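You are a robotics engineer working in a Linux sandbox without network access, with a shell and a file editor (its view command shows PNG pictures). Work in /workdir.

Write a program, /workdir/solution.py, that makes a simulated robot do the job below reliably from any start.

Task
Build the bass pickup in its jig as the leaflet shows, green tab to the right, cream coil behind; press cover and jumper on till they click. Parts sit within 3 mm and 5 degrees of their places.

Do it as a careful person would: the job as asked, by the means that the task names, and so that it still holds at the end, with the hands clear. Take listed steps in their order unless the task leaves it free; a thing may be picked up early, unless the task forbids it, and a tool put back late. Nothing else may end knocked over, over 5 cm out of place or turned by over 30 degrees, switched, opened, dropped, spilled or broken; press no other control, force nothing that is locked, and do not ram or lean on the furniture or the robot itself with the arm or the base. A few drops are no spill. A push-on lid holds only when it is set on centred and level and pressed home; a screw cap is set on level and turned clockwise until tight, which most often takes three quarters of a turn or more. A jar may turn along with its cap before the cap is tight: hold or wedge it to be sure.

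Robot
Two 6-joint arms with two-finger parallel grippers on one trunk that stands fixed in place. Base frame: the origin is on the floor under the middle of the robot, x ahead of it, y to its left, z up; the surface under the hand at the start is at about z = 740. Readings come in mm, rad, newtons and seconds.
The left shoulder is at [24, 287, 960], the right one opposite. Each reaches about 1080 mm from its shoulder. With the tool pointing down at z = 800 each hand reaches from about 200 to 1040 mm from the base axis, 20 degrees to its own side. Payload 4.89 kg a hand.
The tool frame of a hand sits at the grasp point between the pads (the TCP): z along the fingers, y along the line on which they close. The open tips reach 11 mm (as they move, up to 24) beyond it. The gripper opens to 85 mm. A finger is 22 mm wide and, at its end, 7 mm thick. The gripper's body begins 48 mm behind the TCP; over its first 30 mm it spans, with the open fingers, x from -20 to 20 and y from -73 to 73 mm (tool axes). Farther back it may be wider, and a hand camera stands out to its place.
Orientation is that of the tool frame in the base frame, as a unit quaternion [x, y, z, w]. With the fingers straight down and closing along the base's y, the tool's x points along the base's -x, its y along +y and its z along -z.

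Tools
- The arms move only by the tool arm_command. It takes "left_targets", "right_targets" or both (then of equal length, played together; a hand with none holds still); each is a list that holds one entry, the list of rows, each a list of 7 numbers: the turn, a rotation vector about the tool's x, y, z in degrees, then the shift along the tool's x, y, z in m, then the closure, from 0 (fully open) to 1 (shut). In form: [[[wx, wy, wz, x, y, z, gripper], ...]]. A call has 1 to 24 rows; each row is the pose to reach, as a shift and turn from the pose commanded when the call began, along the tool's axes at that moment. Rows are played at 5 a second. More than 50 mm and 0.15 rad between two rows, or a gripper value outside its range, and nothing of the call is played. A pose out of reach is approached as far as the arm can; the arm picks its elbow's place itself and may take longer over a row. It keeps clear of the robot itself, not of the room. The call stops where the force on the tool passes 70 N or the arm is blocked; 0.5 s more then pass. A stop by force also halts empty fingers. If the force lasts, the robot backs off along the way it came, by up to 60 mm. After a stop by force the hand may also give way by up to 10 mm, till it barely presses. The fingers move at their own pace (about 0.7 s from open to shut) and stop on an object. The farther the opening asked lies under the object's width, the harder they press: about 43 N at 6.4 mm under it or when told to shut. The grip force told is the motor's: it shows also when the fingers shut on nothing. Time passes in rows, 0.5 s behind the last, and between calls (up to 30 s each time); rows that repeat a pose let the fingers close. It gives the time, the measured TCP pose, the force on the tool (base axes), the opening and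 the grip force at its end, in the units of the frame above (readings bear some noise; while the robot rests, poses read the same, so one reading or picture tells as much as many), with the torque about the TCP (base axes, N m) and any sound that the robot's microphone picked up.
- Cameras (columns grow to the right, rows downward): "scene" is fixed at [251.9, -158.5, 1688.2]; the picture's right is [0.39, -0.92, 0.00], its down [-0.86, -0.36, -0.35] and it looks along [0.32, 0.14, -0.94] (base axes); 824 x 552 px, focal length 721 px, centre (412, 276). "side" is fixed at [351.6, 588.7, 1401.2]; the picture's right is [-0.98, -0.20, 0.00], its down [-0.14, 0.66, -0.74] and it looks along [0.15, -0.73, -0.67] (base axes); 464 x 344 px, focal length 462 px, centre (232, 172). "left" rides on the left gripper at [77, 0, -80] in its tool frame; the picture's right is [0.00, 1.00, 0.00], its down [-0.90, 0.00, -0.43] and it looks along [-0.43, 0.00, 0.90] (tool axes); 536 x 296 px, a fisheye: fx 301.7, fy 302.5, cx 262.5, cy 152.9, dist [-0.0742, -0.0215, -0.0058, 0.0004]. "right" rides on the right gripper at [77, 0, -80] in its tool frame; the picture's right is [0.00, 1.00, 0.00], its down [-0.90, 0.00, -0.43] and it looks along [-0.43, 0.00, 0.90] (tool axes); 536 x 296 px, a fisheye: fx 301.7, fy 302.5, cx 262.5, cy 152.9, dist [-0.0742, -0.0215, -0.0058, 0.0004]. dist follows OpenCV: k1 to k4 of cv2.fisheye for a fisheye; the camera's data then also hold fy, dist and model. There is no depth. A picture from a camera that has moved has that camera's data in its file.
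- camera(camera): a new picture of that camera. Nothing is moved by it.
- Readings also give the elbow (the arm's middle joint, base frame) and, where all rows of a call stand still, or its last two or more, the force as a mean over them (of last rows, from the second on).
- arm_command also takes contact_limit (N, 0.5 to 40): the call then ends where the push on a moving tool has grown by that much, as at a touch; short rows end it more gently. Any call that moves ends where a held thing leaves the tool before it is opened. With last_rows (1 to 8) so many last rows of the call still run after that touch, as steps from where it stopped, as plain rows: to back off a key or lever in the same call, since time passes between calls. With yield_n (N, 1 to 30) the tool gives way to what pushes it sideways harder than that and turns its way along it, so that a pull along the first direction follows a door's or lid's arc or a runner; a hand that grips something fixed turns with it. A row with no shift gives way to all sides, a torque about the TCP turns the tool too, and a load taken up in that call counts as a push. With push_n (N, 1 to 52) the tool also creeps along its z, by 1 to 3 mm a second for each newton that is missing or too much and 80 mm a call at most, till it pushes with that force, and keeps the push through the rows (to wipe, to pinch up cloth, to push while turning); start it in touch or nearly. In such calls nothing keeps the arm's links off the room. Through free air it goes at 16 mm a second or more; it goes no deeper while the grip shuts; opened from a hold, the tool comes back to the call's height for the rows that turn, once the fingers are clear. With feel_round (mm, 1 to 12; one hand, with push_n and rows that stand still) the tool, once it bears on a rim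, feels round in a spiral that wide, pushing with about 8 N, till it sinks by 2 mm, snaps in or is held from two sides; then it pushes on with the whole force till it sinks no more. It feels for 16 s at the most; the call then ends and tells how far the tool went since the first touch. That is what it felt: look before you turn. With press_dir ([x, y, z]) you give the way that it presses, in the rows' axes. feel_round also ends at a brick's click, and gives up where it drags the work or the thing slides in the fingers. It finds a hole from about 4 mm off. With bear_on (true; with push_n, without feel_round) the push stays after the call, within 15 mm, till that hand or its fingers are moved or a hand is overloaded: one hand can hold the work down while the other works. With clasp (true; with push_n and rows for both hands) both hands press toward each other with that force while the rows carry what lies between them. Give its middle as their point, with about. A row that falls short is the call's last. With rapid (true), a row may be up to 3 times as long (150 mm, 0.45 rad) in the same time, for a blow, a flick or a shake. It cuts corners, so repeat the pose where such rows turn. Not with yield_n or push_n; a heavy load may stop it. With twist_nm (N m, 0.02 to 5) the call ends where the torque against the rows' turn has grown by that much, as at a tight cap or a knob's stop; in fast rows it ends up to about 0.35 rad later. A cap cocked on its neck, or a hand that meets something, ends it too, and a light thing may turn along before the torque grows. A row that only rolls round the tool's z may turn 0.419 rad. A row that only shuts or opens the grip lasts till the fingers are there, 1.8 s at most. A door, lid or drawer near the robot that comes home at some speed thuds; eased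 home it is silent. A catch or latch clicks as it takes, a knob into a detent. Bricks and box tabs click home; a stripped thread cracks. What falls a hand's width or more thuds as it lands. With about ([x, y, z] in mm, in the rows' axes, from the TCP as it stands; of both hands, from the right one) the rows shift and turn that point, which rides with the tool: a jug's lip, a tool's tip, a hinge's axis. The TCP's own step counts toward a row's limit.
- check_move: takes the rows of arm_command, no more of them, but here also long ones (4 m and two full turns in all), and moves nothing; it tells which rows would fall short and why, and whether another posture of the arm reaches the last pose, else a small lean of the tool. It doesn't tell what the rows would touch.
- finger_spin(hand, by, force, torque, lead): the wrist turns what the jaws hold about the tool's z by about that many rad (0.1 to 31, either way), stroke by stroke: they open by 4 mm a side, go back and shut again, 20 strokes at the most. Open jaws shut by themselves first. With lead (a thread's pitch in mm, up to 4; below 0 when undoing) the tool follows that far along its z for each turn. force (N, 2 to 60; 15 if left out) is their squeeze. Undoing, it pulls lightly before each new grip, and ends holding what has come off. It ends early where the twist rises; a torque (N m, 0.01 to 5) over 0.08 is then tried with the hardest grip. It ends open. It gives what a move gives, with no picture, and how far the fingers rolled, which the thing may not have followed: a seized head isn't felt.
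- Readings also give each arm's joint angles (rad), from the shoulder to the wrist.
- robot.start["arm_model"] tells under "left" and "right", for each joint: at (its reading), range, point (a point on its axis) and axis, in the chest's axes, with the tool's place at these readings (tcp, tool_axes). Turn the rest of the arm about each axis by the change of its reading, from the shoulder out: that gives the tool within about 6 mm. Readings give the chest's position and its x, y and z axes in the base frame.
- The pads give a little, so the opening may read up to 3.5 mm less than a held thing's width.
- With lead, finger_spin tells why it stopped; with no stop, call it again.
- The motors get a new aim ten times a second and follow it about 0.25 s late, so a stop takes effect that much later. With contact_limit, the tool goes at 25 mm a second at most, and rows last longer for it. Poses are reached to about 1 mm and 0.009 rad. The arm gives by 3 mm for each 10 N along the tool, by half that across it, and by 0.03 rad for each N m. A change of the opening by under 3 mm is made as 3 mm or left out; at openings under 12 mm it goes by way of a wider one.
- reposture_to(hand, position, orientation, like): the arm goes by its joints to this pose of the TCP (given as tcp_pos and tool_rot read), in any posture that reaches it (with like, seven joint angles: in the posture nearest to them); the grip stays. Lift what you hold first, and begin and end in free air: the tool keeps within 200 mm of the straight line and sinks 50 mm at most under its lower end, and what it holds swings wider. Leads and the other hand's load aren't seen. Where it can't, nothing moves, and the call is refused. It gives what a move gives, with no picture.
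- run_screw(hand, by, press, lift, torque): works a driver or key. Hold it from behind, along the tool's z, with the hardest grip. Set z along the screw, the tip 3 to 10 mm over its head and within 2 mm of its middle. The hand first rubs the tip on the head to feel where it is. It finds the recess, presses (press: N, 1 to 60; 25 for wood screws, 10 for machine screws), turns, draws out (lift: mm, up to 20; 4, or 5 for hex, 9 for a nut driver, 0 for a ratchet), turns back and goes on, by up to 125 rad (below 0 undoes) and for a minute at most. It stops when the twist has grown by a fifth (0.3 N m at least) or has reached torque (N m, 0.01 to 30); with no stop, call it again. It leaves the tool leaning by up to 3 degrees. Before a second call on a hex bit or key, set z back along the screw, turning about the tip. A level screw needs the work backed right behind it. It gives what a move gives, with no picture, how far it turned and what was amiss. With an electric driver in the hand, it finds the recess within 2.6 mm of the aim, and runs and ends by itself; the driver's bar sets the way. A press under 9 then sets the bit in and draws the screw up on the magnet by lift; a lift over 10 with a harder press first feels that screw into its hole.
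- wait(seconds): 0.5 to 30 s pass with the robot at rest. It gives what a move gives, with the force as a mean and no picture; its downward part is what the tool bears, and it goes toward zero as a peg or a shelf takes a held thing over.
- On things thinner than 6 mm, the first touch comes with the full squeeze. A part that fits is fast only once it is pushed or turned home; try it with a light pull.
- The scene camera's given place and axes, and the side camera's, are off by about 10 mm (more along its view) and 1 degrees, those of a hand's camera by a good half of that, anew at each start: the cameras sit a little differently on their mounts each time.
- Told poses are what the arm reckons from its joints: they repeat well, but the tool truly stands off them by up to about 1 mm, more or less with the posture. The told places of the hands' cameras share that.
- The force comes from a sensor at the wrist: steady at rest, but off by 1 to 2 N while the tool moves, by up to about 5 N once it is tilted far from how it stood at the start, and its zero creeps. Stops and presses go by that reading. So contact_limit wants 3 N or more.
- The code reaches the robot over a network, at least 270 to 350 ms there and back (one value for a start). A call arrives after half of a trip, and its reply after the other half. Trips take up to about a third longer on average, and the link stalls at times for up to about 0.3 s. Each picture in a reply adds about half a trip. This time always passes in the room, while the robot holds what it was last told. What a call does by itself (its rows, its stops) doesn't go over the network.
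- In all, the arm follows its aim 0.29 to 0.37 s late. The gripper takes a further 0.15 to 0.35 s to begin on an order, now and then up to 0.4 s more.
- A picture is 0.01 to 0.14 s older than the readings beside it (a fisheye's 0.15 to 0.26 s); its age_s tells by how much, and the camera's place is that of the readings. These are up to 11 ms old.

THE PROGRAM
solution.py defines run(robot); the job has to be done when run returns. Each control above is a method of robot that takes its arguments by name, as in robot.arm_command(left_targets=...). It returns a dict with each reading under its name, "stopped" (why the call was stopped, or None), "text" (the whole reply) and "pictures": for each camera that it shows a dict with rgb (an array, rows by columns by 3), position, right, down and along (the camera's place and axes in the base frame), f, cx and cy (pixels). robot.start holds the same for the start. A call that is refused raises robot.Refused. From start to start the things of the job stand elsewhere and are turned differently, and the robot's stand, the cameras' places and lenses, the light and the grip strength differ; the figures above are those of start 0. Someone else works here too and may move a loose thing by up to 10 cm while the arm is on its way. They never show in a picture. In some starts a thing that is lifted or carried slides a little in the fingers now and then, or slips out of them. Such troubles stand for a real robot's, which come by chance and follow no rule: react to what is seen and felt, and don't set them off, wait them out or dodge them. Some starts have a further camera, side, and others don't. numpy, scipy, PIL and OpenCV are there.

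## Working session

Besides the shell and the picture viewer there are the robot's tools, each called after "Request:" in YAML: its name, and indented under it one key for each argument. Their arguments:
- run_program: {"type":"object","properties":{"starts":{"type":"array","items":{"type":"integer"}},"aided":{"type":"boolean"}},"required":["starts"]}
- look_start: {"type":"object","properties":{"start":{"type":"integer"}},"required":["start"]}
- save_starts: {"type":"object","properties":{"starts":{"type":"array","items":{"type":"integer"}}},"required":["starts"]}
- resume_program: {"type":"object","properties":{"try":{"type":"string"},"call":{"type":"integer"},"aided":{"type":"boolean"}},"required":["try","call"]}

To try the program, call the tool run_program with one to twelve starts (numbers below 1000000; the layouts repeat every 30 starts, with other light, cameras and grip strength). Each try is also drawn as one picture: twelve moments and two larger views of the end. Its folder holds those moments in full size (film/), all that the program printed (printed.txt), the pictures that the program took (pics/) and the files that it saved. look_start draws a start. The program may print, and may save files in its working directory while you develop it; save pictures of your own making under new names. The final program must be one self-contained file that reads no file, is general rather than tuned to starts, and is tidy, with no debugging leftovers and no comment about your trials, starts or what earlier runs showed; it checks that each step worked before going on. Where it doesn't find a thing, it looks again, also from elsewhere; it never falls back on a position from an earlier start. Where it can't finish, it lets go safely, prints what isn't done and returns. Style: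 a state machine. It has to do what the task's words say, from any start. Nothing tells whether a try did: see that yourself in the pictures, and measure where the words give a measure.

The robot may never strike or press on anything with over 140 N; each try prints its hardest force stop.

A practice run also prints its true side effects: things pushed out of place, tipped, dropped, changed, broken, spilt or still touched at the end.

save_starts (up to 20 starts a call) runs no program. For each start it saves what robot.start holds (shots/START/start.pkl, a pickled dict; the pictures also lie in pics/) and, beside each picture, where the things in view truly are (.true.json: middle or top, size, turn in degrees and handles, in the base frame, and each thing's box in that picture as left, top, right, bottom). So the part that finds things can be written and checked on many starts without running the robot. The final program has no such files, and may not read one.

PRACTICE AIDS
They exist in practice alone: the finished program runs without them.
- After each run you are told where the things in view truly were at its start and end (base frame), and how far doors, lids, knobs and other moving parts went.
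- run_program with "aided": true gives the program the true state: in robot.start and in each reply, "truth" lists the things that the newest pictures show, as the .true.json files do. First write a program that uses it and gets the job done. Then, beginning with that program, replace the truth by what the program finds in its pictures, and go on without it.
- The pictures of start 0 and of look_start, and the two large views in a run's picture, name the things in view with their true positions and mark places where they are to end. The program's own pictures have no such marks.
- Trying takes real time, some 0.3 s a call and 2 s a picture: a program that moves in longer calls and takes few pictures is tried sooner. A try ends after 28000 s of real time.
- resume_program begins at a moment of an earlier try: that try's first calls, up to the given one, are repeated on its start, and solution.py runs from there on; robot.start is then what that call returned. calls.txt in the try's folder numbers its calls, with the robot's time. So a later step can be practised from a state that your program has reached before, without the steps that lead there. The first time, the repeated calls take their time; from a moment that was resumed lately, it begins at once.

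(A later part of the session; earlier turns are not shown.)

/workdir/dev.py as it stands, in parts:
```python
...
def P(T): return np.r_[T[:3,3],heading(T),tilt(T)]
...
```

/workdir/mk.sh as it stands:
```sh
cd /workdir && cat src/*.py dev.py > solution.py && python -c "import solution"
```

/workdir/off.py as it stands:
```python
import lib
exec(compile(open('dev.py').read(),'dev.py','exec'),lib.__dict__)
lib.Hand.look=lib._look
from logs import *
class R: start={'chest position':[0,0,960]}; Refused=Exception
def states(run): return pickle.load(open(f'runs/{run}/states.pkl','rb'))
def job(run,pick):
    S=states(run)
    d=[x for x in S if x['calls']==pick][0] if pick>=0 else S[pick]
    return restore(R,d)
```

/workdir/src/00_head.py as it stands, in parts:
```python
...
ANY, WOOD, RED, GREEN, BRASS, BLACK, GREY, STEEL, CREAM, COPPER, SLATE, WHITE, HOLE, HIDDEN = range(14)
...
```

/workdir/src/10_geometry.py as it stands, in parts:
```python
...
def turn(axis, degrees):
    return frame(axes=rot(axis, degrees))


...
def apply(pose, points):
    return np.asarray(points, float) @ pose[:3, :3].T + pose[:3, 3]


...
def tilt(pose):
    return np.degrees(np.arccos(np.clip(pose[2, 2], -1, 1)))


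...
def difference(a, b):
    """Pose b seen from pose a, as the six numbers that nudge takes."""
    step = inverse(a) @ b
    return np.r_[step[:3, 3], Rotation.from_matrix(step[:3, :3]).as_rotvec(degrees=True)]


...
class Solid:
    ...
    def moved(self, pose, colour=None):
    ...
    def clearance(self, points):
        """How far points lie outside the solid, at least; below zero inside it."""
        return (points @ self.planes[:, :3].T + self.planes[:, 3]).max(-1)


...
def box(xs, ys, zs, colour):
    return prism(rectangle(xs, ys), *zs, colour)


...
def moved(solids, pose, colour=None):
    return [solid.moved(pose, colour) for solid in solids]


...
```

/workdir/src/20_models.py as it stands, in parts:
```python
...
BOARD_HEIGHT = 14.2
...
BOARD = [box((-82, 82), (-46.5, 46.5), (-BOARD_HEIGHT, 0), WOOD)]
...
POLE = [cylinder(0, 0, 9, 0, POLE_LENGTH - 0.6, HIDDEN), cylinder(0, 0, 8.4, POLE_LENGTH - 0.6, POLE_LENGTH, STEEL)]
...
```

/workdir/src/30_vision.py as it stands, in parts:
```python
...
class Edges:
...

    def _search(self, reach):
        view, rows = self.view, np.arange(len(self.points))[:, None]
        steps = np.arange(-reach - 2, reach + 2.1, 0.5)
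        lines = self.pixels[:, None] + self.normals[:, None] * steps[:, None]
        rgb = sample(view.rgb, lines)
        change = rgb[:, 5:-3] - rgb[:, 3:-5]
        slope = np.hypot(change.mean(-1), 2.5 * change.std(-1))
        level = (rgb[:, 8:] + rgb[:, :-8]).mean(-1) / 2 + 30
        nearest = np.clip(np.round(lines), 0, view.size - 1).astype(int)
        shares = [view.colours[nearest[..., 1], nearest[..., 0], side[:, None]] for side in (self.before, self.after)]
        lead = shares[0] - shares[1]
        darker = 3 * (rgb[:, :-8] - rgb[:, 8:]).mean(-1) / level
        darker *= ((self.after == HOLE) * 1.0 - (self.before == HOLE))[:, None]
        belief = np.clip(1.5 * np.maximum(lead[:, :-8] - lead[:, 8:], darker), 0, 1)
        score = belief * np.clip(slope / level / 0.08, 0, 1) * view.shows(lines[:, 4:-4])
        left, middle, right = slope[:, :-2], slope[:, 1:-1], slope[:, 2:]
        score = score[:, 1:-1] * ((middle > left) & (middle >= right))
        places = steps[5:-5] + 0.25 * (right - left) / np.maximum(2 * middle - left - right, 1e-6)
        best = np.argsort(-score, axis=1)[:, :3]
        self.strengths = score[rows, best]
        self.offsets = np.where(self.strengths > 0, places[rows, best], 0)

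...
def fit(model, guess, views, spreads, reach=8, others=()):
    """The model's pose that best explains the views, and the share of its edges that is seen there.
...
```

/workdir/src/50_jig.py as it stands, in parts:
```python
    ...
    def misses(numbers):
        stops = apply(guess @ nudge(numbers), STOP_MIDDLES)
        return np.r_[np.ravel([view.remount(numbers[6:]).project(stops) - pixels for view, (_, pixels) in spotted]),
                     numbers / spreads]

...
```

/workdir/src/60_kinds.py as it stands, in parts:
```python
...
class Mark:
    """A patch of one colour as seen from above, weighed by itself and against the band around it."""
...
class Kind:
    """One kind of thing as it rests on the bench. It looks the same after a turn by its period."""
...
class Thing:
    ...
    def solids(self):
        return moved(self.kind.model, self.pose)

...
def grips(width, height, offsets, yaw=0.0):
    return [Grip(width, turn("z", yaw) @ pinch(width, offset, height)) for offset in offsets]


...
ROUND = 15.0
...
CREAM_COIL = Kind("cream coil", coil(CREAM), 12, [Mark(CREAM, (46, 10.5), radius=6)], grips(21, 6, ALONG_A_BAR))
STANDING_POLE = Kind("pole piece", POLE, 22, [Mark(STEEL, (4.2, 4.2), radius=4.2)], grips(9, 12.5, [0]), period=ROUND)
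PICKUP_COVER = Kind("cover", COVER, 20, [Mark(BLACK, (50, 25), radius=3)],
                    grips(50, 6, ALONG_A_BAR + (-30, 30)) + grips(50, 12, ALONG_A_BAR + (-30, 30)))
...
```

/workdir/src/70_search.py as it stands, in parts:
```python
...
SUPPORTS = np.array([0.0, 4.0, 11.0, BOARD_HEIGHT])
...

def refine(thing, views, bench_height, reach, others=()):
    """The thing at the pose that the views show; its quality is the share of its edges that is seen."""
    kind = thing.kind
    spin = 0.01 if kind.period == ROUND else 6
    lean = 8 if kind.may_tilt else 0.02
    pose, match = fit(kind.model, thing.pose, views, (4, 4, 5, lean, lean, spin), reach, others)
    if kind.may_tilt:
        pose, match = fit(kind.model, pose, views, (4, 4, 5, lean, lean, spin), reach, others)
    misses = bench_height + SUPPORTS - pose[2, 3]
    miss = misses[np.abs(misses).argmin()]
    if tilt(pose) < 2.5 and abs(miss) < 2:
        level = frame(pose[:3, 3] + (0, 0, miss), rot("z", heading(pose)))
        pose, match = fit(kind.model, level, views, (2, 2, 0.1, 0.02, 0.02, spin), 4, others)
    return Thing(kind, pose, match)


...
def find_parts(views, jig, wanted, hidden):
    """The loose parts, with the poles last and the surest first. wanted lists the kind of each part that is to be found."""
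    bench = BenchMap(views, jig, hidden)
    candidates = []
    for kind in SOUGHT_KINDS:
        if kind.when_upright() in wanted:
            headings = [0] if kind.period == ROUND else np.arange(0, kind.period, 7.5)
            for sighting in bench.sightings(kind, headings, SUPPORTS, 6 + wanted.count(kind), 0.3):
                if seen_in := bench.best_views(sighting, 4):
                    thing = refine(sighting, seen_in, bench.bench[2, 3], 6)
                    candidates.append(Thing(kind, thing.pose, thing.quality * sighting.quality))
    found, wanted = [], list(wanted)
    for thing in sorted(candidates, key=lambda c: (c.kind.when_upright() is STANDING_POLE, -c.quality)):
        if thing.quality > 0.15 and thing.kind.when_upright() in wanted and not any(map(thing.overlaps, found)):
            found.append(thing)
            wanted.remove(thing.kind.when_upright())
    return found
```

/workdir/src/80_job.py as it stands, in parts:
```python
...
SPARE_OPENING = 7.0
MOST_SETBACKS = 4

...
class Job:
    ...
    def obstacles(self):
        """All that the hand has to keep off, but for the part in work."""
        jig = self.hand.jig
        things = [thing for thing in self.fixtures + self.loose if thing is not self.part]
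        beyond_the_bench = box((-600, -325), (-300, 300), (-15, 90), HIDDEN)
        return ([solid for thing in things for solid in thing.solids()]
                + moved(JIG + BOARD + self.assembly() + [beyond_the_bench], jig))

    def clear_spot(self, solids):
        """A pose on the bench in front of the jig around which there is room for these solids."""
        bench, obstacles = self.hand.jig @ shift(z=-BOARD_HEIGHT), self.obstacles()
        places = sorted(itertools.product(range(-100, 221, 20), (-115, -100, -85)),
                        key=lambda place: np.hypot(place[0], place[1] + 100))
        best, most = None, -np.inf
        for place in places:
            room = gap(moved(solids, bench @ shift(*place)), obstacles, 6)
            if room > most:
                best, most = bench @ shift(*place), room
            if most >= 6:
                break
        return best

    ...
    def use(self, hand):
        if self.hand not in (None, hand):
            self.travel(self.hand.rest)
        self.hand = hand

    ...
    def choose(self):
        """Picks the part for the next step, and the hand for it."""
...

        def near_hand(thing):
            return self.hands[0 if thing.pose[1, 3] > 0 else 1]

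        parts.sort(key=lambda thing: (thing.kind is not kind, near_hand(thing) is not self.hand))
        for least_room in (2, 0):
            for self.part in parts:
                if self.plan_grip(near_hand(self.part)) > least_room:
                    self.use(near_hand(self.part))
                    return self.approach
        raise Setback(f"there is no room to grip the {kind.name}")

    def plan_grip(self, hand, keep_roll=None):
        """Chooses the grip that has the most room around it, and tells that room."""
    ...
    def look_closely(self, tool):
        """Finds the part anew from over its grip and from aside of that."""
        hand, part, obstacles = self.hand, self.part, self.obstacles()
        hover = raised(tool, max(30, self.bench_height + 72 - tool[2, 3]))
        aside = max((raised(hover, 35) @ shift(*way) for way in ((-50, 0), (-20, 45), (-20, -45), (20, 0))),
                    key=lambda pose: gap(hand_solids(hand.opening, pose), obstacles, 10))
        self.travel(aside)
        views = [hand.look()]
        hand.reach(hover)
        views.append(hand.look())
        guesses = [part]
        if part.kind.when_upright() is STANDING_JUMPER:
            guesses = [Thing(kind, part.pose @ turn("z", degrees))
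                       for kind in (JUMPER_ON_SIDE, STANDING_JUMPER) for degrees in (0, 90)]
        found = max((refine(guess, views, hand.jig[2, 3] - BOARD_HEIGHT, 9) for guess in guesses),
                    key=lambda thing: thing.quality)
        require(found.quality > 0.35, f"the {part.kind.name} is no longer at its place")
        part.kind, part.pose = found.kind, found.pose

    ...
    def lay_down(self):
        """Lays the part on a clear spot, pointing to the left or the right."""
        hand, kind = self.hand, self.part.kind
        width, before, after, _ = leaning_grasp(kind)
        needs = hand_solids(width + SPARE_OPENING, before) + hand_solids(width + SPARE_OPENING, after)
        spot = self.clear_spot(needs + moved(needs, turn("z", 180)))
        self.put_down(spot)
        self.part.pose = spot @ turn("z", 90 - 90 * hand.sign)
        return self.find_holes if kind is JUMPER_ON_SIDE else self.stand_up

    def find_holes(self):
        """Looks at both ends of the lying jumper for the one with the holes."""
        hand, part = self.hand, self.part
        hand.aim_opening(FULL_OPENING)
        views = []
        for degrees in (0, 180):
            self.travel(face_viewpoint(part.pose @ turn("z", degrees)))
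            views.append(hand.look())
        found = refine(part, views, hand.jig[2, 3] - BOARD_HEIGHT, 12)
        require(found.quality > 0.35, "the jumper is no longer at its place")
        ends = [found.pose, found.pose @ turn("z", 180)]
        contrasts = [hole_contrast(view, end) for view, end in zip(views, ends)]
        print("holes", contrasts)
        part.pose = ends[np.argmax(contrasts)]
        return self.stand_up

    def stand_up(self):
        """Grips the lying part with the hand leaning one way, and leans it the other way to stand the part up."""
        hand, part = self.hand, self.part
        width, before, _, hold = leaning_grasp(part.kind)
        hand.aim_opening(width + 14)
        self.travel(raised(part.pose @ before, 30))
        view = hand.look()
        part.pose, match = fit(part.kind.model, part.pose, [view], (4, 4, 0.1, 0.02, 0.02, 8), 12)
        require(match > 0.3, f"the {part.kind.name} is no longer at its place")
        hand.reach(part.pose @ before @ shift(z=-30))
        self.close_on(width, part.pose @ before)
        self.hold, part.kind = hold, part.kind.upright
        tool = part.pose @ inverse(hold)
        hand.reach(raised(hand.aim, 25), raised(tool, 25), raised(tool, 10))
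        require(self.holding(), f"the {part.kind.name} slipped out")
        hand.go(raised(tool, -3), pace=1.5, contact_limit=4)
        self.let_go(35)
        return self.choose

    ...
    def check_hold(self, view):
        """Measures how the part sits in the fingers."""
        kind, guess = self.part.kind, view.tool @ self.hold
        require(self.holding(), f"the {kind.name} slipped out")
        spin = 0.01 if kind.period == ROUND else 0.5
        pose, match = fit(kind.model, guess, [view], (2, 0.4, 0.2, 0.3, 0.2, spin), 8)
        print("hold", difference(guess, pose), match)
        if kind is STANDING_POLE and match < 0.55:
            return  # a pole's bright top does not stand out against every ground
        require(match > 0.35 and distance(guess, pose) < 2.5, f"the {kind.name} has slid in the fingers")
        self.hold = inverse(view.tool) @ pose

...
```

```bash
cd /workdir && python - <<'E'
s=open('src/80_job.py').read()
s=s.replace("box((-600, -325), (-300, 300), (-15, 90), HIDDEN)","box((-600, -345), (-300, 300), (-15, 90), HIDDEN)")
s=s.replace('''        """A pose on the bench in front of the jig around which there is room for these solids."""''','''        """A pose on the bench in front of the jig, near the robot's midline, with room for these solids."""''')
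s=s.replace("key=lambda place: np.hypot(place[0], place[1] + 100))","key=lambda place: np.hypot(apply(bench, (*place, 0))[1], place[1] + 100))")
s=s.replace('''    def clear_spot(self, solids):''','''    def supports(self, thing):
        """The heights of all that the thing may rest on where it lies."""
        ground = moved(BOARD, self.hand.jig) + [solid for fixture in self.fixtures for solid in fixture.solids()]
        return [self.hand.jig[2, 3] - BOARD_HEIGHT] + [
            solid.rings[1][0, 2] for solid in ground
            if solid.clearance(np.r_[thing.pose[:2, 3], solid.middle[2]]) < thing.kind.model[0].radius]

    def hand_toward(self, y):
        return self.hands[0 if y > 0 else 1]

    def clear_spot(self, solids):''')
s=s.replace('''        def near_hand(thing):
            return self.hands[0 if thing.pose[1, 3] > 0 else 1]

        parts.sort(key=lambda thing: (thing.kind is not kind, near_hand(thing) is not self.hand))
        for least_room in (2, 0):
            for self.part in parts:
                if self.plan_grip(near_hand(self.part)) > least_room:
                    self.use(near_hand(self.part))
                    return self.approach
''','''        parts.sort(key=lambda thing: (thing.kind is not kind, self.hand_toward(thing.pose[1, 3]) is not self.hand))
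        for least_room, side, self.part in itertools.product((2, 0), (1, -1), parts):
            hand = self.hand_toward(side * self.part.pose[1, 3])
            if self.plan_grip(hand) > least_room:
                self.use(hand)
                return self.approach
''')
s=s.replace("refine(guess, views, hand.jig[2, 3] - BOARD_HEIGHT, 9)","refine(guess, views, self.supports(guess), 9)")
s=s.replace("refine(part, views, hand.jig[2, 3] - BOARD_HEIGHT, 12)","refine(part, views, self.supports(part), 12)")
s=s.replace('''        self.part.pose = spot @ turn("z", 90 - 90 * hand.sign)
''','''        self.part.pose = spot @ turn("z", 180 if spot[1, 3] + 40 * hand.sign > 0 else 0)
''')
s=s.replace('''        """Grips the lying part with the hand leaning one way, and leans it the other way to stand the part up."""
''','''        """Grips the lying part with the hand leaning one way, and leans it the other way to stand the part up.

        The fingers first point to their arm's own side, which keeps the wrist high and over the bench.
        """
        self.use(self.hand_toward(self.part.pose[1, 0]))
''')
s=s.replace("        print(\"hold\", difference(guess, pose), match)\n","        free = fit(kind.model, guess, [view], (4, 0.4, 4, 1, 5, spin), 14)\n        print(\"hold\", difference(guess, pose), match, difference(guess, free[0]), free[1])\n")
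s=s.replace("MOST_SETBACKS = 4","MOST_SETBACKS = 5")
open('src/80_job.py','w').write(s)

s=open('src/70_search.py').read()
s=s.replace('''def refine(thing, views, bench_height, reach, others=()):
    """The thing at the pose that the views show; its quality is the share of its edges that is seen."""''','''def refine(thing, views, supports, reach):
    """The thing at the pose that the views show; its quality is the share of its edges that is seen."""''')
s=s.replace(", reach, others)",", reach)").replace("spin), 4, others)","spin), 4)")
s=s.replace('''    misses = bench_height + SUPPORTS - pose[2, 3]
    miss = misses[np.abs(misses).argmin()]
    if tilt(pose) < 2.5 and abs(miss) < 2:''','''    miss = min(np.subtract(supports, pose[2, 3]), key=abs)
    if tilt(pose) < 2.5 and abs(miss) < (2 if len(supports) > 1 else 6):''')
s=s.replace("refine(sighting, seen_in, bench.bench[2, 3], 6)","refine(sighting, seen_in, bench.bench[2, 3] + SUPPORTS, 6)")
open('src/70_search.py','w').write(s)

s=open('src/60_kinds.py').read()
s=s.replace('''STANDING_POLE = Kind("pole piece", POLE, 22, [Mark(STEEL, (4.2, 4.2), radius=4.2)], grips(9, 12.5, [0]), period=ROUND)''','''STANDING_POLE = Kind("pole piece", POLE, 22, [Mark(STEEL, (4.2, 4.2), radius=4.2)],
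                     grips(9, 12.5, (0, -4, 4)) + grips(9, 16, (0, -4, 4)), period=ROUND)''')
open('src/60_kinds.py','w').write(s)
E
sh mk.sh; python -c "import solution"; cat > t18.py <<'E'
from off import *
for run,c in (('015_start11',377),('015_start25',-1)):
    j=job(run,c); print(j.choose().__name__ if False else '')
    for t in j.loose:
        j.part=t; print(t.kind.name,P(t.pose),[round(j.plan_grip(h),1) for h in j.hands],j.grip.tool[:3,3])
E
python t18.py
```

```text
lying jumper [537.09  17.11 739.88 -15.03   0.  ] [5, 5] [ 0.    0.   27.13]
cover [722.94 235.51 739.94   0.98   0.01] [5, -inf] [ 0.    0.   26.95]

cover [698.08 158.29 740.37  81.21   0.01] [5, 5] [ 0.    0.   26.95]
lying jumper [710.3  -65.09 740.32  83.57   0.  ] [5, 5] [ 0.    0.   27.11]
pole piece [ 630.93 -128.49  740.31  104.96    0.  ] [np.float64(1.8), np.float64(1.8)] [ 0.   0.  40.1]
```

Request:
run_program:
  starts: [0,1,2,4,6,8,10,11,13,17,19,24]
  aided: true

```text
start 0: the program ran to its end; ended at 918 s after 448 calls; force stops 0; side effects: none; picture: runs/016_start0/film.png
truly, at the start (base frame, mm): brass base plate middle [445.0, 66.0, 761.0], turned -78.0 degrees; bar magnet middle [555.0, 143.0, 753.0], turned -83.0 degrees; cream wound coil middle [683.0, -227.0, 746.0], turned -74.0 degrees; black wound coil middle [630.0, -262.0, 746.0], turned -91.0 degrees; steel pole piece middle [482.0, 210.0, 751.0], turned -105.0 degrees; steel pole piece middle [577.0, -32.0, 751.0], turned -65.0 degrees; steel pole piece middle [582.0, -176.0, 751.0], turned -26.0 degrees; steel pole piece middle [661.0, -158.0, 751.0], turned -37.0 degrees; steel pole piece middle [582.0, -207.0, 751.0], turned 164.0 degrees; steel pole piece middle [540.0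, 56.0, 751.0], turned -15.0 degrees; steel pole piece middle [621.0, -157.0, 751.0], turned 82.0 degrees; steel pole piece middle [544.0, -37.0, 751.0], turned 163.0 degrees; black pickup cover middle [675.0, 107.0, 750.0], turned -110.0 degrees; red jumper middle [559.0, -277.0, 746.0], turned -102.0 degrees; tuner plate middle [561.0, -388.0, 746.0], turned -94.0 degrees; white polish bottle middle [499.0, 323.0, 788.0], turned -90.0 degrees
truly, at the end (base frame, mm): brass base plate middle [635.0, -50.0, 766.0], turned -90.0 degrees; bar magnet middle [635.0, -40.0, 759.0], turned -90.0 degrees; cream wound coil middle [647.0, -40.0, 768.0], turned -90.0 degrees; black wound coil middle [624.0, -40.0, 768.0], turned -90.0 degrees; steel pole piece middle [647.0, -50.0, 768.0], turned -47.0 degrees; steel pole piece middle [647.0, -31.0, 768.0], turned -146.0 degrees; steel pole piece middle [624.0, -50.0, 768.0], turned -31.0 degrees; steel pole piece middle [624.0, -31.0, 768.0], turned -66.0 degrees; steel pole piece middle [625.0, -68.0, 768.0], turned 150.0 degrees; steel pole piece middle [646.0, -69.0, 768.0], turned -164.0 degrees; steel pole piece middle [624.0, -12.0, 768.0], turned -122.0 degrees; steel pole piece middle [646.0, -12.0, 768.0], turned 121.0 degrees; black pickup cover middle [635.0, -40.0, 767.0], turned -90.0 degrees; red jumper middle [635.0, -100.0, 765.0], turned -90.0 degrees; walnut care case middle [447.0, 474.0, 764.0], turned -90.0 degrees; brass bush middle [461.0, -520.0, 757.0], turned -90.0 degrees
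Setback: the bar magnet is no longer at its place
Setback: the bar magnet is no longer at its place
The pickup is built.

start 1: the program ran to its end; ended at 885 s after 404 calls; force stops 0; side effects: none; picture: runs/016_start1/film.png
truly, at the start (base frame, mm): brass base plate middle [431.0, 208.0, 758.0], turned 96.0 degrees; bar magnet middle [562.0, 196.0, 753.0], turned -84.0 degrees; cream wound coil middle [696.0, -120.0, 746.0], turned -104.0 degrees; black wound coil middle [569.0, -163.0, 746.0], turned -89.0 degrees; steel pole piece middle [592.0, 111.0, 751.0], turned -59.0 degrees; steel pole piece middle [553.0, 18.0, 751.0], turned 69.0 degrees; steel pole piece middle [545.0, -91.0, 751.0], turned -2.0 degrees; steel pole piece middle [534.0, 50.0, 751.0], turned 169.0 degrees; steel pole piece middle [520.0, -9.0, 751.0], turned 94.0 degrees; steel pole piece middle [525.0, 122.0, 751.0], turned 150.0 degrees; steel pole piece middle [658.0, -274.0, 751.0], turned 89.0 degrees; steel pole piece middle [423.0, 75.0, 751.0], turned 25.0 degrees; black pickup cover middle [773.0, 282.0, 750.0], turned 173.0 degrees; red jumper middle [642.0, -144.0, 746.0], turned -89.0 degrees; white polish bottle middle [499.0, 373.0, 788.0], turned -90.0 degrees; blue wax stick middle [557.0, 367.0, 771.0], turned -90.0 degrees
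truly, at the end (base frame, mm): brass base plate middle [635.0, 0.0, 766.0], turned -90.0 degrees; bar magnet middle [635.0, 10.0, 759.0], turned -90.0 degrees; cream wound coil middle [646.0, 10.0, 768.0], turned -90.0 degrees; black wound coil middle [624.0, 10.0, 768.0], turned -90.0 degrees; steel pole piece middle [646.0, 19.0, 768.0], turned -61.0 degrees; steel pole piece middle [646.0, -18.0, 768.0], turned 90.0 degrees; steel pole piece middle [624.0, 38.0, 768.0], turned 157.0 degrees; steel pole piece middle [646.0, 0.0, 768.0], turned 31.0 degrees; steel pole piece middle [624.0, 0.0, 768.0], turned 60.0 degrees; steel pole piece middle [646.0, 38.0, 768.0], turned 165.0 degrees; steel pole piece middle [624.0, 19.0, 768.0], turned 90.0 degrees; steel pole piece middle [625.0, -19.0, 768.0], turned 61.0 degrees; black pickup cover middle [635.0, 10.0, 767.0], turned 90.0 degrees; red jumper middle [635.0, -50.0, 765.0], turned 87.0 degrees; walnut care case middle [447.0, 524.0, 764.0], turned -90.0 degrees; brass bush middle [461.0, -520.0, 757.0], turned -90.0 degrees
Setback: the cover has slid in the fingers
The pickup is built.

start 2: the program ran to its end; ended at 831 s after 383 calls; force stops 0; side effects: none; picture: runs/016_start2/film.png
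truly, at the start (base frame, mm): brass base plate middle [542.0, 291.0, 761.0], turned -94.0 degrees; bar magnet middle [491.0, 246.0, 753.0], turned -90.0 degrees; cream wound coil middle [634.0, -119.0, 746.0], turned -77.0 degrees; black wound coil middle [531.0, -93.0, 746.0], turned -109.0 degrees; steel pole piece middle [376.0, 45.0, 751.0], turned 29.0 degrees; steel pole piece middle [373.0, 172.0, 751.0], turned 50.0 degrees; steel pole piece middle [670.0, 22.0, 751.0], turned 172.0 degrees; steel pole piece middle [661.0, 54.0, 751.0], turned 28.0 degrees; steel pole piece middle [558.0, -169.0, 751.0], turned 91.0 degrees; steel pole piece middle [459.0, -19.0, 751.0], turned -119.0 degrees; steel pole piece middle [578.0, -75.0, 751.0], turned 60.0 degrees; steel pole piece middle [550.0, 152.0, 751.0], turned -155.0 degrees; black pickup cover middle [642.0, 213.0, 750.0], turned -97.0 degrees; red jumper middle [655.0, -45.0, 746.0], turned -83.0 degrees; blue wax stick middle [507.0, 417.0, 771.0], turned -90.0 degrees; black paste jar middle [561.0, 423.0, 761.0], turned -90.0 degrees
truly, at the end (base frame, mm): brass base plate middle [585.0, 50.0, 766.0], turned -90.0 degrees; bar magnet middle [585.0, 59.0, 759.0], turned 90.0 degrees; cream wound coil middle [596.0, 60.0, 768.0], turned -90.0 degrees; black wound coil middle [574.0, 60.0, 768.0], turned -90.0 degrees; steel pole piece middle [574.0, 31.0, 768.0], turned 60.0 degrees; steel pole piece middle [596.0, 69.0, 768.0], turned 57.0 degrees; steel pole piece middle [596.0, 50.0, 768.0], turned 177.0 degrees; steel pole piece middle [596.0, 31.0, 768.0], turned 38.0 degrees; steel pole piece middle [574.0, 50.0, 768.0], turned 100.0 degrees; steel pole piece middle [574.0, 88.0,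 768.0], turned -1.0 degrees; steel pole piece middle [574.0, 69.0, 768.0], turned 47.0 degrees; steel pole piece middle [596.0, 88.0, 768.0], turned -150.0 degrees; black pickup cover middle [585.0, 60.0, 767.0], turned -90.0 degrees; red jumper middle [585.0, 0.0, 765.0], turned 90.0 degrees; white polish bottle middle [449.0, 423.0, 788.0], turned -90.0 degrees; brass slide middle [387.0, 417.0, 769.0], turned -90.0 degrees
The pickup is built.

start 4: the program ran to its end; ended at 934 s after 466 calls; force stops 0; side effects: none; picture: runs/016_start4/film.png
truly, at the start (base frame, mm): brass base plate middle [507.0, 31.0, 759.0], turned -83.0 degrees; bar magnet middle [553.0, 249.0, 753.0], turned -100.0 degrees; cream wound coil middle [681.0, -97.0, 746.0], turned 103.0 degrees; black wound coil middle [574.0, -146.0, 746.0], turned -91.0 degrees; steel pole piece middle [539.0, 174.0, 751.0], turned -125.0 degrees; steel pole piece middle [528.0, -158.0, 751.0], turned 106.0 degrees; steel pole piece middle [702.0, 312.0, 751.0], turned 122.0 degrees; steel pole piece middle [410.0, -75.0, 751.0], turned 176.0 degrees; steel pole piece middle [618.0, -34.0, 751.0], turned -130.0 degrees; steel pole piece middle [571.0, 171.0, 751.0], turned -155.0 degrees; steel pole piece middle [724.0, 84.0, 751.0], turned 109.0 degrees; steel pole piece middle [597.0, -73.0, 751.0], turned -39.0 degrees; black pickup cover middle [703.0, 240.0, 750.0], turned -91.0 degrees; red jumper middle [510.0, -76.0, 746.0], turned -33.0 degrees; white polish bottle middle [499.0, 423.0, 788.0], turned -90.0 degrees; blue wax stick middle [557.0, 417.0, 771.0], turned -90.0 degrees
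truly, at the end (base frame, mm): brass base plate middle [635.0, 50.0, 766.0], turned -90.0 degrees; bar magnet middle [634.0, 60.0, 759.0], turned 90.0 degrees; cream wound coil middle [645.0, 60.0, 768.0], turned 90.0 degrees; black wound coil middle [624.0, 60.0, 768.0], turned -90.0 degrees; steel pole piece middle [646.0, 88.0, 768.0], turned -94.0 degrees; steel pole piece middle [623.0, 88.0, 768.0], turned 90.0 degrees; steel pole piece middle [645.0, 32.0, 768.0], turned 119.0 degrees; steel pole piece middle [623.0, 50.0, 768.0], turned 151.0 degrees; steel pole piece middle [624.0, 69.0, 768.0], turned -112.0 degrees; steel pole piece middle [645.0, 50.0, 768.0], turned -150.0 degrees; steel pole piece middle [646.0, 70.0, 768.0], turned -61.0 degrees; steel pole piece middle [624.0, 31.0, 768.0], turned -64.0 degrees; black pickup cover middle [635.0, 60.0, 767.0], turned -90.0 degrees; red jumper middle [505.0, -57.0, 748.0], turned -152.0 degrees; brass slide middle [437.0, 417.0, 769.0], turned -90.0 degrees; amber oil bottle middle [301.0, 417.0, 779.0], turned -90.0 degrees
Setback: the right hand did not get where it was sent (stopped in row 5 (right hand): the held thing left the 
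Setback: there is no room to grip the jumper
Setback: there is no room to grip the jumper
Setback: there is no room to grip the jumper
Setback: there is no room to grip the jumper
Not done: jumper

start 6: the program ran to its end; ended at 947 s after 444 calls; force stops 0; side effects: none; picture: runs/016_start6/film.png
truly, at the start (base frame, mm): brass base plate middle [560.0, 191.0, 763.0], turned -85.0 degrees; bar magnet middle [499.0, 196.0, 753.0], turned -86.0 degrees; cream wound coil middle [659.0, -102.0, 746.0], turned 72.0 degrees; black wound coil middle [566.0, -183.0, 746.0], turned 140.0 degrees; steel pole piece middle [597.0, -124.0, 751.0], turned -165.0 degrees; steel pole piece middle [669.0, 55.0, 751.0], turned 31.0 degrees; steel pole piece middle [501.0, 68.0, 751.0], turned 19.0 degrees; steel pole piece middle [544.0, -258.0, 751.0], turned 24.0 degrees; steel pole piece middle [447.0, 123.0, 751.0], turned 58.0 degrees; steel pole piece middle [470.0, -146.0, 751.0], turned -36.0 degrees; steel pole piece middle [416.0, 235.0, 751.0], turned 46.0 degrees; steel pole piece middle [376.0, 111.0, 751.0], turned -40.0 degrees; black pickup cover middle [650.0, 208.0, 750.0], turned -90.0 degrees; red jumper middle [391.0, -108.0, 746.0], turned 160.0 degrees; tuner plate middle [623.0, -342.0, 746.0], turned -85.0 degrees; black paste jar middle [561.0, 373.0, 761.0], turned -90.0 degrees
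truly, at the end (base frame, mm): brass base plate middle [585.0, 0.0, 766.0], turned -90.0 degrees; bar magnet middle [585.0, 10.0, 759.0], turned -90.0 degrees; cream wound coil middle [596.0, 10.0, 768.0], turned 90.0 degrees; black wound coil middle [574.0, 10.0, 768.0], turned 90.0 degrees; steel pole piece middle [574.0, 19.0, 768.0], turned 0.0 degrees; steel pole piece middle [596.0, -18.0, 768.0], turned 46.0 degrees; steel pole piece middle [596.0, 20.0, 768.0], turned 62.0 degrees; steel pole piece middle [574.0, 38.0, 768.0], turned 32.0 degrees; steel pole piece middle [574.0, -19.0, 768.0], turned 71.0 degrees; steel pole piece middle [596.0, 1.0, 768.0], turned -30.0 degrees; steel pole piece middle [574.0, 0.0, 768.0], turned 60.0 degrees; steel pole piece middle [596.0, 39.0, 768.0], turned 3.0 degrees; black pickup cover middle [585.0, 10.0, 767.0], turned -90.0 degrees; red jumper middle [585.0, -50.0, 765.0], turned 90.0 degrees; brass bush middle [411.0, -520.0, 757.0], turned -90.0 degrees; brass bush middle [411.0, -470.0, 757.0], turned -90.0 degrees
Setback: the fingers did not get the black coil
Setback: the pole piece does not go onto its seat
The pickup is built.

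start 8: the program ran to its end; ended at 843 s after 417 calls; force stops 0; side effects: none; picture: runs/016_start8/film.png
truly, at the start (base frame, mm): brass base plate middle [478.0, 143.0, 759.0], turned -179.0 degrees; bar magnet middle [504.0, 249.0, 753.0], turned -85.0 degrees; cream wound coil middle [635.0, -81.0, 746.0], turned 120.0 degrees; black wound coil middle [535.0, -124.0, 746.0], turned -79.0 degrees; steel pole piece middle [659.0, 114.0, 751.0], turned 89.0 degrees; steel pole piece middle [482.0, -52.0, 751.0], turned -171.0 degrees; steel pole piece middle [481.0, 62.0, 751.0], turned 113.0 degrees; steel pole piece middle [431.0, 296.0, 751.0], turned -106.0 degrees; steel pole piece middle [446.0, 202.0, 751.0], turned 103.0 degrees; steel pole piece middle [515.0, 95.0, 751.0], turned 42.0 degrees; steel pole piece middle [515.0, -34.0, 751.0], turned -131.0 degrees; steel pole piece middle [450.0, -136.0, 751.0], turned 64.0 degrees; black pickup cover middle [643.0, 246.0, 750.0], turned -93.0 degrees; red jumper middle [545.0, -53.0, 746.0], turned 92.0 degrees; white polish bottle middle [449.0, 423.0, 788.0], turned -90.0 degrees; blue wax stick middle [507.0, 417.0, 771.0], turned -90.0 degrees
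truly, at the end (base frame, mm): brass base plate middle [585.0, 50.0, 766.0], turned -90.0 degrees; bar magnet middle [585.0, 60.0, 759.0], turned -90.0 degrees; cream wound coil middle [596.0, 60.0, 768.0], turned 90.0 degrees; black wound coil middle [574.0, 59.0, 768.0], turned -90.0 degrees; steel pole piece middle [596.0, 31.0, 768.0], turned 103.0 degrees; steel pole piece middle [574.0, 88.0, 768.0], turned 146.0 degrees; steel pole piece middle [596.0, 88.0, 768.0], turned 153.0 degrees; steel pole piece middle [596.0, 69.0, 768.0], turned 72.0 degrees; steel pole piece middle [574.0, 31.0, 768.0], turned 122.0 degrees; steel pole piece middle [596.0, 50.0, 768.0], turned 62.0 degrees; steel pole piece middle [574.0, 50.0, 768.0], turned -151.0 degrees; steel pole piece middle [574.0, 69.0, 768.0], turned 58.0 degrees; black pickup cover middle [585.0, 60.0, 767.0], turned -90.0 degrees; red jumper middle [585.0, 0.0, 765.0], turned -89.0 degrees; white polish bottle middle [449.0, 423.0, 788.0], turned -90.0 degrees; brass slide middle [387.0, 417.0, 769.0], turned -90.0 degrees
Setback: the fingers did not get the jumper
The pickup is built.

start 10: the program ran to its end; ended at 355 s after 168 calls; force stops 0; side effects: none; picture: runs/016_start10/film.png
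truly, at the start (base frame, mm): brass base plate middle [670.0, 283.0, 758.0], turned -93.0 degrees; bar magnet middle [619.0, 195.0, 753.0], turned -91.0 degrees; cream wound coil middle [765.0, -113.0, 746.0], turned -85.0 degrees; black wound coil middle [677.0, -172.0, 746.0], turned -91.0 degrees; steel pole piece middle [568.0, -91.0, 751.0], turned -94.0 degrees; steel pole piece middle [632.0, -132.0, 751.0], turned 49.0 degrees; steel pole piece middle [634.0, -7.0, 751.0], turned 163.0 degrees; steel pole piece middle [769.0, -8.0, 751.0], turned -43.0 degrees; steel pole piece middle [586.0, 24.0, 751.0], turned -23.0 degrees; steel pole piece middle [465.0, 59.0, 751.0], turned 58.0 degrees; steel pole piece middle [590.0, -11.0, 751.0], turned -34.0 degrees; steel pole piece middle [678.0, -245.0, 751.0], turned 28.0 degrees; black pickup cover middle [753.0, 166.0, 750.0], turned 92.0 degrees; red jumper middle [768.0, 86.0, 746.0], turned -5.0 degrees; white polish bottle middle [549.0, 373.0, 788.0], turned -90.0 degrees; blue wax stick middle [607.0, 367.0, 771.0], turned -90.0 degrees
truly, at the end (base frame, mm): brass base plate middle [670.0, 283.0, 758.0], turned -93.0 degrees; bar magnet middle [619.0, 195.0, 753.0], turned -91.0 degrees; cream wound coil middle [765.0, -113.0, 746.0], turned -85.0 degrees; black wound coil middle [677.0, -172.0, 746.0], turned -91.0 degrees; steel pole piece middle [568.0, -91.0, 751.0], turned -94.0 degrees; steel pole piece middle [632.0, -132.0, 751.0], turned 49.0 degrees; steel pole piece middle [634.0, -7.0, 751.0], turned 163.0 degrees; steel pole piece middle [769.0, -8.0, 751.0], turned -43.0 degrees; steel pole piece middle [586.0, 24.0, 751.0], turned -23.0 degrees; steel pole piece middle [465.0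, 59.0, 751.0], turned 58.0 degrees; steel pole piece middle [590.0, -11.0, 751.0], turned -34.0 degrees; steel pole piece middle [678.0, -245.0, 751.0], turned 28.0 degrees; black pickup cover middle [753.0, 166.0, 750.0], turned 92.0 degrees; red jumper middle [768.0, 86.0, 746.0], turned -5.0 degrees; amber oil bottle middle [351.0, 367.0, 779.0], turned -90.0 degrees; walnut care case middle [497.0, 524.0, 764.0], turned -90.0 degrees
Setback: there is no room to grip the base plate
Setback: there is no room to grip the base plate
Setback: there is no room to grip the base plate
Setback: there is no room to grip the base plate
Setback: there is no room to grip the base plate
Not done: base plate, bar magnet, black coil, cream coil, pole piece, pole piece, pole piece, pole piece, pole

start 11: the program ran to its end; ended at 826 s after 405 calls; force stops 0; side effects: none; picture: runs/016_start11/film.png
truly, at the start (base frame, mm): brass base plate middle [547.0, -122.0, 752.0], turned 121.0 degrees; bar magnet middle [566.0, 143.0, 753.0], turned -90.0 degrees; cream wound coil middle [680.0, -271.0, 746.0], turned -74.0 degrees; black wound coil middle [594.0, -262.0, 746.0], turned -106.0 degrees; steel pole piece middle [419.0, -62.0, 751.0], turned -55.0 degrees; steel pole piece middle [629.0, 85.0, 745.0], turned -179.0 degrees; steel pole piece middle [716.0, 97.0, 751.0], turned 131.0 degrees; steel pole piece middle [707.0, -153.0, 751.0], turned 138.0 degrees; steel pole piece middle [437.0, -315.0, 751.0], turned -80.0 degrees; steel pole piece middle [684.0, 85.0, 751.0], turned -138.0 degrees; steel pole piece middle [643.0, -184.0, 751.0], turned 157.0 degrees; steel pole piece middle [515.0, -312.0, 751.0], turned -139.0 degrees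; black pickup cover middle [724.0, 236.0, 750.0], turned 1.0 degrees; red jumper middle [537.0, 18.0, 746.0], turned 162.0 degrees; black paste jar middle [611.0, 323.0, 761.0], turned -90.0 degrees; blue wax stick middle [557.0, 317.0, 771.0], turned -90.0 degrees
truly, at the end (base frame, mm): brass base plate middle [635.0, -50.0, 766.0], turned -90.0 degrees; bar magnet middle [635.0, -41.0, 759.0], turned -90.0 degrees; cream wound coil middle [647.0, -41.0, 768.0], turned -90.0 degrees; black wound coil middle [624.0, -41.0, 768.0], turned -90.0 degrees; steel pole piece middle [625.0, -69.0, 768.0], turned -93.0 degrees; steel pole piece middle [647.0, -69.0, 768.0], turned 91.0 degrees; steel pole piece middle [646.0, -50.0, 768.0], turned -27.0 degrees; steel pole piece middle [646.0, -12.0, 768.0], turned 120.0 degrees; steel pole piece middle [624.0, -31.0, 768.0], turned -93.0 degrees; steel pole piece middle [646.0, -31.0, 768.0], turned -117.0 degrees; steel pole piece middle [625.0, -50.0, 768.0], turned -29.0 degrees; steel pole piece middle [624.0, -12.0, 768.0], turned -148.0 degrees; black pickup cover middle [635.0, -40.0, 767.0], turned -90.0 degrees; red jumper middle [635.0, -100.0, 765.0], turned -89.0 degrees; walnut care case middle [447.0, 474.0, 764.0], turned -90.0 degrees; brass bush middle [461.0, -520.0, 757.0], turned -90.0 degrees
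The pickup is built.

start 13: the program ran to its end; ended at 1039 s after 538 calls; force stops 0; side effects: none; picture: runs/016_start13/film.png
truly, at the start (base frame, mm): brass base plate middle [503.0, -11.0, 761.0], turned 2.0 degrees; bar magnet middle [541.0, 246.0, 753.0], turned -90.0 degrees; cream wound coil middle [711.0, -66.0, 746.0], turned 78.0 degrees; black wound coil middle [551.0, -115.0, 746.0], turned -93.0 degrees; steel pole piece middle [417.0, 85.0, 751.0], turned 108.0 degrees; steel pole piece middle [535.0, 124.0, 751.0], turned -151.0 degrees; steel pole piece middle [423.0, -167.0, 751.0], turned -19.0 degrees; steel pole piece middle [577.0, 164.0, 751.0], turned 142.0 degrees; steel pole piece middle [538.0, 56.0, 751.0], turned 164.0 degrees; steel pole piece middle [589.0, -191.0, 751.0], turned 41.0 degrees; steel pole piece middle [608.0, -50.0, 751.0], turned 112.0 degrees; steel pole piece middle [544.0, 166.0, 751.0], turned 42.0 degrees; black pickup cover middle [686.0, 212.0, 750.0], turned -94.0 degrees; red jumper middle [776.0, -179.0, 746.0], turned -93.0 degrees; tuner plate middle [561.0, -288.0, 746.0], turned -94.0 degrees; white polish bottle middle [499.0, 423.0, 788.0], turned -90.0 degrees
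truly, at the end (base frame, mm): brass base plate middle [635.0, 50.0, 766.0], turned -90.0 degrees; bar magnet middle [635.0, 60.0, 759.0], turned -90.0 degrees; cream wound coil middle [646.0, 60.0, 768.0], turned 90.0 degrees; black wound coil middle [624.0, 60.0, 768.0], turned -90.0 degrees; steel pole piece middle [646.0, 70.0, 768.0], turned -37.0 degrees; steel pole piece middle [646.0, 89.0, 768.0], turned -138.0 degrees; steel pole piece middle [624.0, 89.0, 768.0], turned -28.0 degrees; steel pole piece middle [647.0, 51.0, 768.0], turned -32.0 degrees; steel pole piece middle [646.0, 32.0, 768.0], turned -168.0 degrees; steel pole piece middle [624.0, 69.0, 768.0], turned 31.0 degrees; steel pole piece middle [624.0, 50.0, 768.0], turned 87.0 degrees; steel pole piece middle [624.0, 31.0, 768.0], turned 91.0 degrees; black pickup cover middle [635.0, 60.0, 767.0], turned -90.0 degrees; red jumper middle [776.0, -179.0, 746.0], turned -93.0 degrees; brass slide middle [437.0, 417.0, 769.0], turned -90.0 degrees; amber oil bottle middle [301.0, 417.0, 779.0], turned -90.0 degrees
Setback: the fingers did not get the bar magnet
Setback: the fingers met something on their way to the cover
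Setback: there is no room to grip the jumper
Setback: there is no room to grip the jumper
Setback: there is no room to grip the jumper
Setback: there is no room to grip the jumper
Setback: there is no room to grip the jumper
Not done: jumper

start 17: the program ran to its end; ended at 930 s after 458 calls; force stops 0; side effects: none; picture: runs/016_start17/film.png
truly, at the start (base frame, mm): brass base plate middle [620.0, 175.0, 759.0], turned 146.0 degrees; bar magnet middle [492.0, 200.0, 753.0], turned -88.0 degrees; cream wound coil middle [643.0, -174.0, 746.0], turned -101.0 degrees; black wound coil middle [498.0, -190.0, 746.0], turned -147.0 degrees; steel pole piece middle [467.0, -106.0, 751.0], turned -171.0 degrees; steel pole piece middle [468.0, 83.0, 751.0], turned 145.0 degrees; steel pole piece middle [370.0, 38.0, 751.0], turned -149.0 degrees; steel pole piece middle [510.0, -5.0, 751.0], turned 89.0 degrees; steel pole piece middle [385.0, 209.0, 751.0], turned -173.0 degrees; steel pole piece middle [483.0, -55.0, 751.0], turned -131.0 degrees; steel pole piece middle [475.0, 55.0, 751.0], turned 141.0 degrees; steel pole piece middle [662.0, -39.0, 751.0], turned -10.0 degrees; black pickup cover middle [717.0, 283.0, 750.0], turned 176.0 degrees; red jumper middle [510.0, -259.0, 746.0], turned 50.0 degrees; black paste jar middle [561.0, 373.0, 761.0], turned -90.0 degrees; blue wax stick middle [507.0, 367.0, 771.0], turned -90.0 degrees
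truly, at the end (base frame, mm): brass base plate middle [585.0, 0.0, 766.0], turned -90.0 degrees; bar magnet middle [585.0, 10.0, 759.0], turned 90.0 degrees; cream wound coil middle [596.0, 9.0, 768.0], turned -90.0 degrees; black wound coil middle [575.0, 9.0, 768.0], turned -90.0 degrees; steel pole piece middle [596.0, 0.0, 768.0], turned -179.0 degrees; steel pole piece middle [596.0, 38.0, 768.0], turned -176.0 degrees; steel pole piece middle [574.0, 19.0, 768.0], turned 60.0 degrees; steel pole piece middle [574.0, 38.0, 768.0], turned 61.0 degrees; steel pole piece middle [574.0, 0.0, 768.0], turned -149.0 degrees; steel pole piece middle [596.0, 19.0, 768.0], turned -150.0 degrees; steel pole piece middle [575.0, -19.0, 768.0], turned -180.0 degrees; steel pole piece middle [596.0, -19.0, 768.0], turned -31.0 degrees; black pickup cover middle [585.0, 10.0, 767.0], turned 90.0 degrees; red jumper middle [585.0, -50.0, 765.0], turned 90.0 degrees; brass bush middle [411.0, -520.0, 757.0], turned -90.0 degrees; brass bush middle [411.0, -470.0, 757.0], turned -90.0 degrees
Setback: the right hand did not get where it was sent (stopped in row 4 (right hand): the held thing left the 
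Setback: the jumper is no longer at its place
The pickup is built.

start 19: the program ran to its end; ended at 823 s after 402 calls; force stops 0; side effects: none; picture: runs/016_start19/film.png
truly, at the start (base frame, mm): brass base plate middle [403.0, -16.0, 763.0], turned 131.0 degrees; bar magnet middle [532.0, 249.0, 753.0], turned -88.0 degrees; cream wound coil middle [655.0, -83.0, 746.0], turned -105.0 degrees; black wound coil middle [593.0, -89.0, 746.0], turned -92.0 degrees; steel pole piece middle [516.0, 132.0, 745.0], turned 97.0 degrees; steel pole piece middle [450.0, -170.0, 751.0], turned -25.0 degrees; steel pole piece middle [523.0, -111.0, 751.0], turned -69.0 degrees; steel pole piece middle [374.0, 267.0, 751.0], turned -165.0 degrees; steel pole piece middle [533.0, 105.0, 751.0], turned -31.0 degrees; steel pole piece middle [528.0, 51.0, 751.0], turned -150.0 degrees; steel pole piece middle [518.0, 177.0, 751.0], turned 77.0 degrees; steel pole piece middle [421.0, -203.0, 751.0], turned 82.0 degrees; black pickup cover middle [636.0, 211.0, 750.0], turned -90.0 degrees; red jumper middle [497.0, -53.0, 746.0], turned -66.0 degrees; tuner plate middle [511.0, -288.0, 746.0], turned -94.0 degrees; blue wax stick middle [507.0, 417.0, 771.0], turned -90.0 degrees
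truly, at the end (base frame, mm): brass base plate middle [585.0, 50.0, 766.0], turned -90.0 degrees; bar magnet middle [585.0, 60.0, 759.0], turned -90.0 degrees; cream wound coil middle [596.0, 60.0, 768.0], turned -90.0 degrees; black wound coil middle [575.0, 60.0, 768.0], turned -90.0 degrees; steel pole piece middle [596.0, 51.0, 768.0], turned 178.0 degrees; steel pole piece middle [574.0, 69.0, 768.0], turned -30.0 degrees; steel pole piece middle [575.0, 50.0, 768.0], turned -91.0 degrees; steel pole piece middle [574.0, 32.0, 768.0], turned -164.0 degrees; steel pole piece middle [596.0, 32.0, 768.0], turned -20.0 degrees; steel pole piece middle [596.0, 70.0, 768.0], turned -60.0 degrees; steel pole piece middle [596.0, 89.0, 768.0], turned 91.0 degrees; steel pole piece middle [574.0, 88.0, 768.0], turned 59.0 degrees; black pickup cover middle [585.0, 60.0, 767.0], turned -90.0 degrees; red jumper middle [585.0, 0.0, 765.0], turned 90.0 degrees; white polish bottle middle [449.0, 423.0, 788.0], turned -90.0 degrees; brass slide middle [387.0, 417.0, 769.0], turned -90.0 degrees
The pickup is built.

start 24: the program ran to its end; ended at 907 s after 427 calls; force stops 0; side effects: none; picture: runs/016_start24/film.png
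truly, at the start (base frame, mm): brass base plate middle [610.0, 190.0, 763.0], turned -93.0 degrees; bar magnet middle [549.0, 197.0, 753.0], turned -102.0 degrees; cream wound coil middle [669.0, -173.0, 746.0], turned -89.0 degrees; black wound coil middle [548.0, -181.0, 746.0], turned -90.0 degrees; steel pole piece middle [545.0, 112.0, 751.0], turned -60.0 degrees; steel pole piece middle [528.0, -70.0, 751.0], turned 72.0 degrees; steel pole piece middle [565.0, 10.0, 745.0], turned 93.0 degrees; steel pole piece middle [643.0, 274.0, 751.0], turned 55.0 degrees; steel pole piece middle [505.0, 183.0, 745.0], turned 110.0 degrees; steel pole piece middle [460.0, 257.0, 751.0], turned -174.0 degrees; steel pole piece middle [602.0, -131.0, 751.0], turned 136.0 degrees; steel pole piece middle [718.0, -70.0, 751.0], turned 54.0 degrees; black pickup cover middle [698.0, 231.0, 750.0], turned 88.0 degrees; red jumper middle [548.0, 41.0, 746.0], turned -23.0 degrees; blue wax stick middle [557.0, 367.0, 771.0], turned -90.0 degrees; black paste jar middle [611.0, 373.0, 761.0], turned -90.0 degrees
truly, at the end (base frame, mm): brass base plate middle [635.0, 0.0, 766.0], turned -90.0 degrees; bar magnet middle [635.0, 10.0, 759.0], turned -90.0 degrees; cream wound coil middle [646.0, 10.0, 768.0], turned -90.0 degrees; black wound coil middle [624.0, 10.0, 768.0], turned -90.0 degrees; steel pole piece middle [646.0, 19.0, 768.0], turned -45.0 degrees; steel pole piece middle [624.0, 19.0, 768.0], turned 38.0 degrees; steel pole piece middle [646.0, -19.0, 768.0], turned -150.0 degrees; steel pole piece middle [645.0, 38.0, 768.0], turned 125.0 degrees; steel pole piece middle [646.0, 0.0, 768.0], turned -180.0 degrees; steel pole piece middle [624.0, -19.0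, 768.0], turned 60.0 degrees; steel pole piece middle [624.0, 38.0, 768.0], turned 120.0 degrees; steel pole piece middle [624.0, 0.0, 768.0], turned 28.0 degrees; black pickup cover middle [635.0, 10.0, 767.0], turned 90.0 degrees; red jumper middle [635.0, -50.0, 765.0], turned -90.0 degrees; walnut care case middle [447.0, 524.0, 764.0], turned -90.0 degrees; brass bush middle [461.0, -520.0, 757.0], turned -90.0 degrees
The pickup is built.
```

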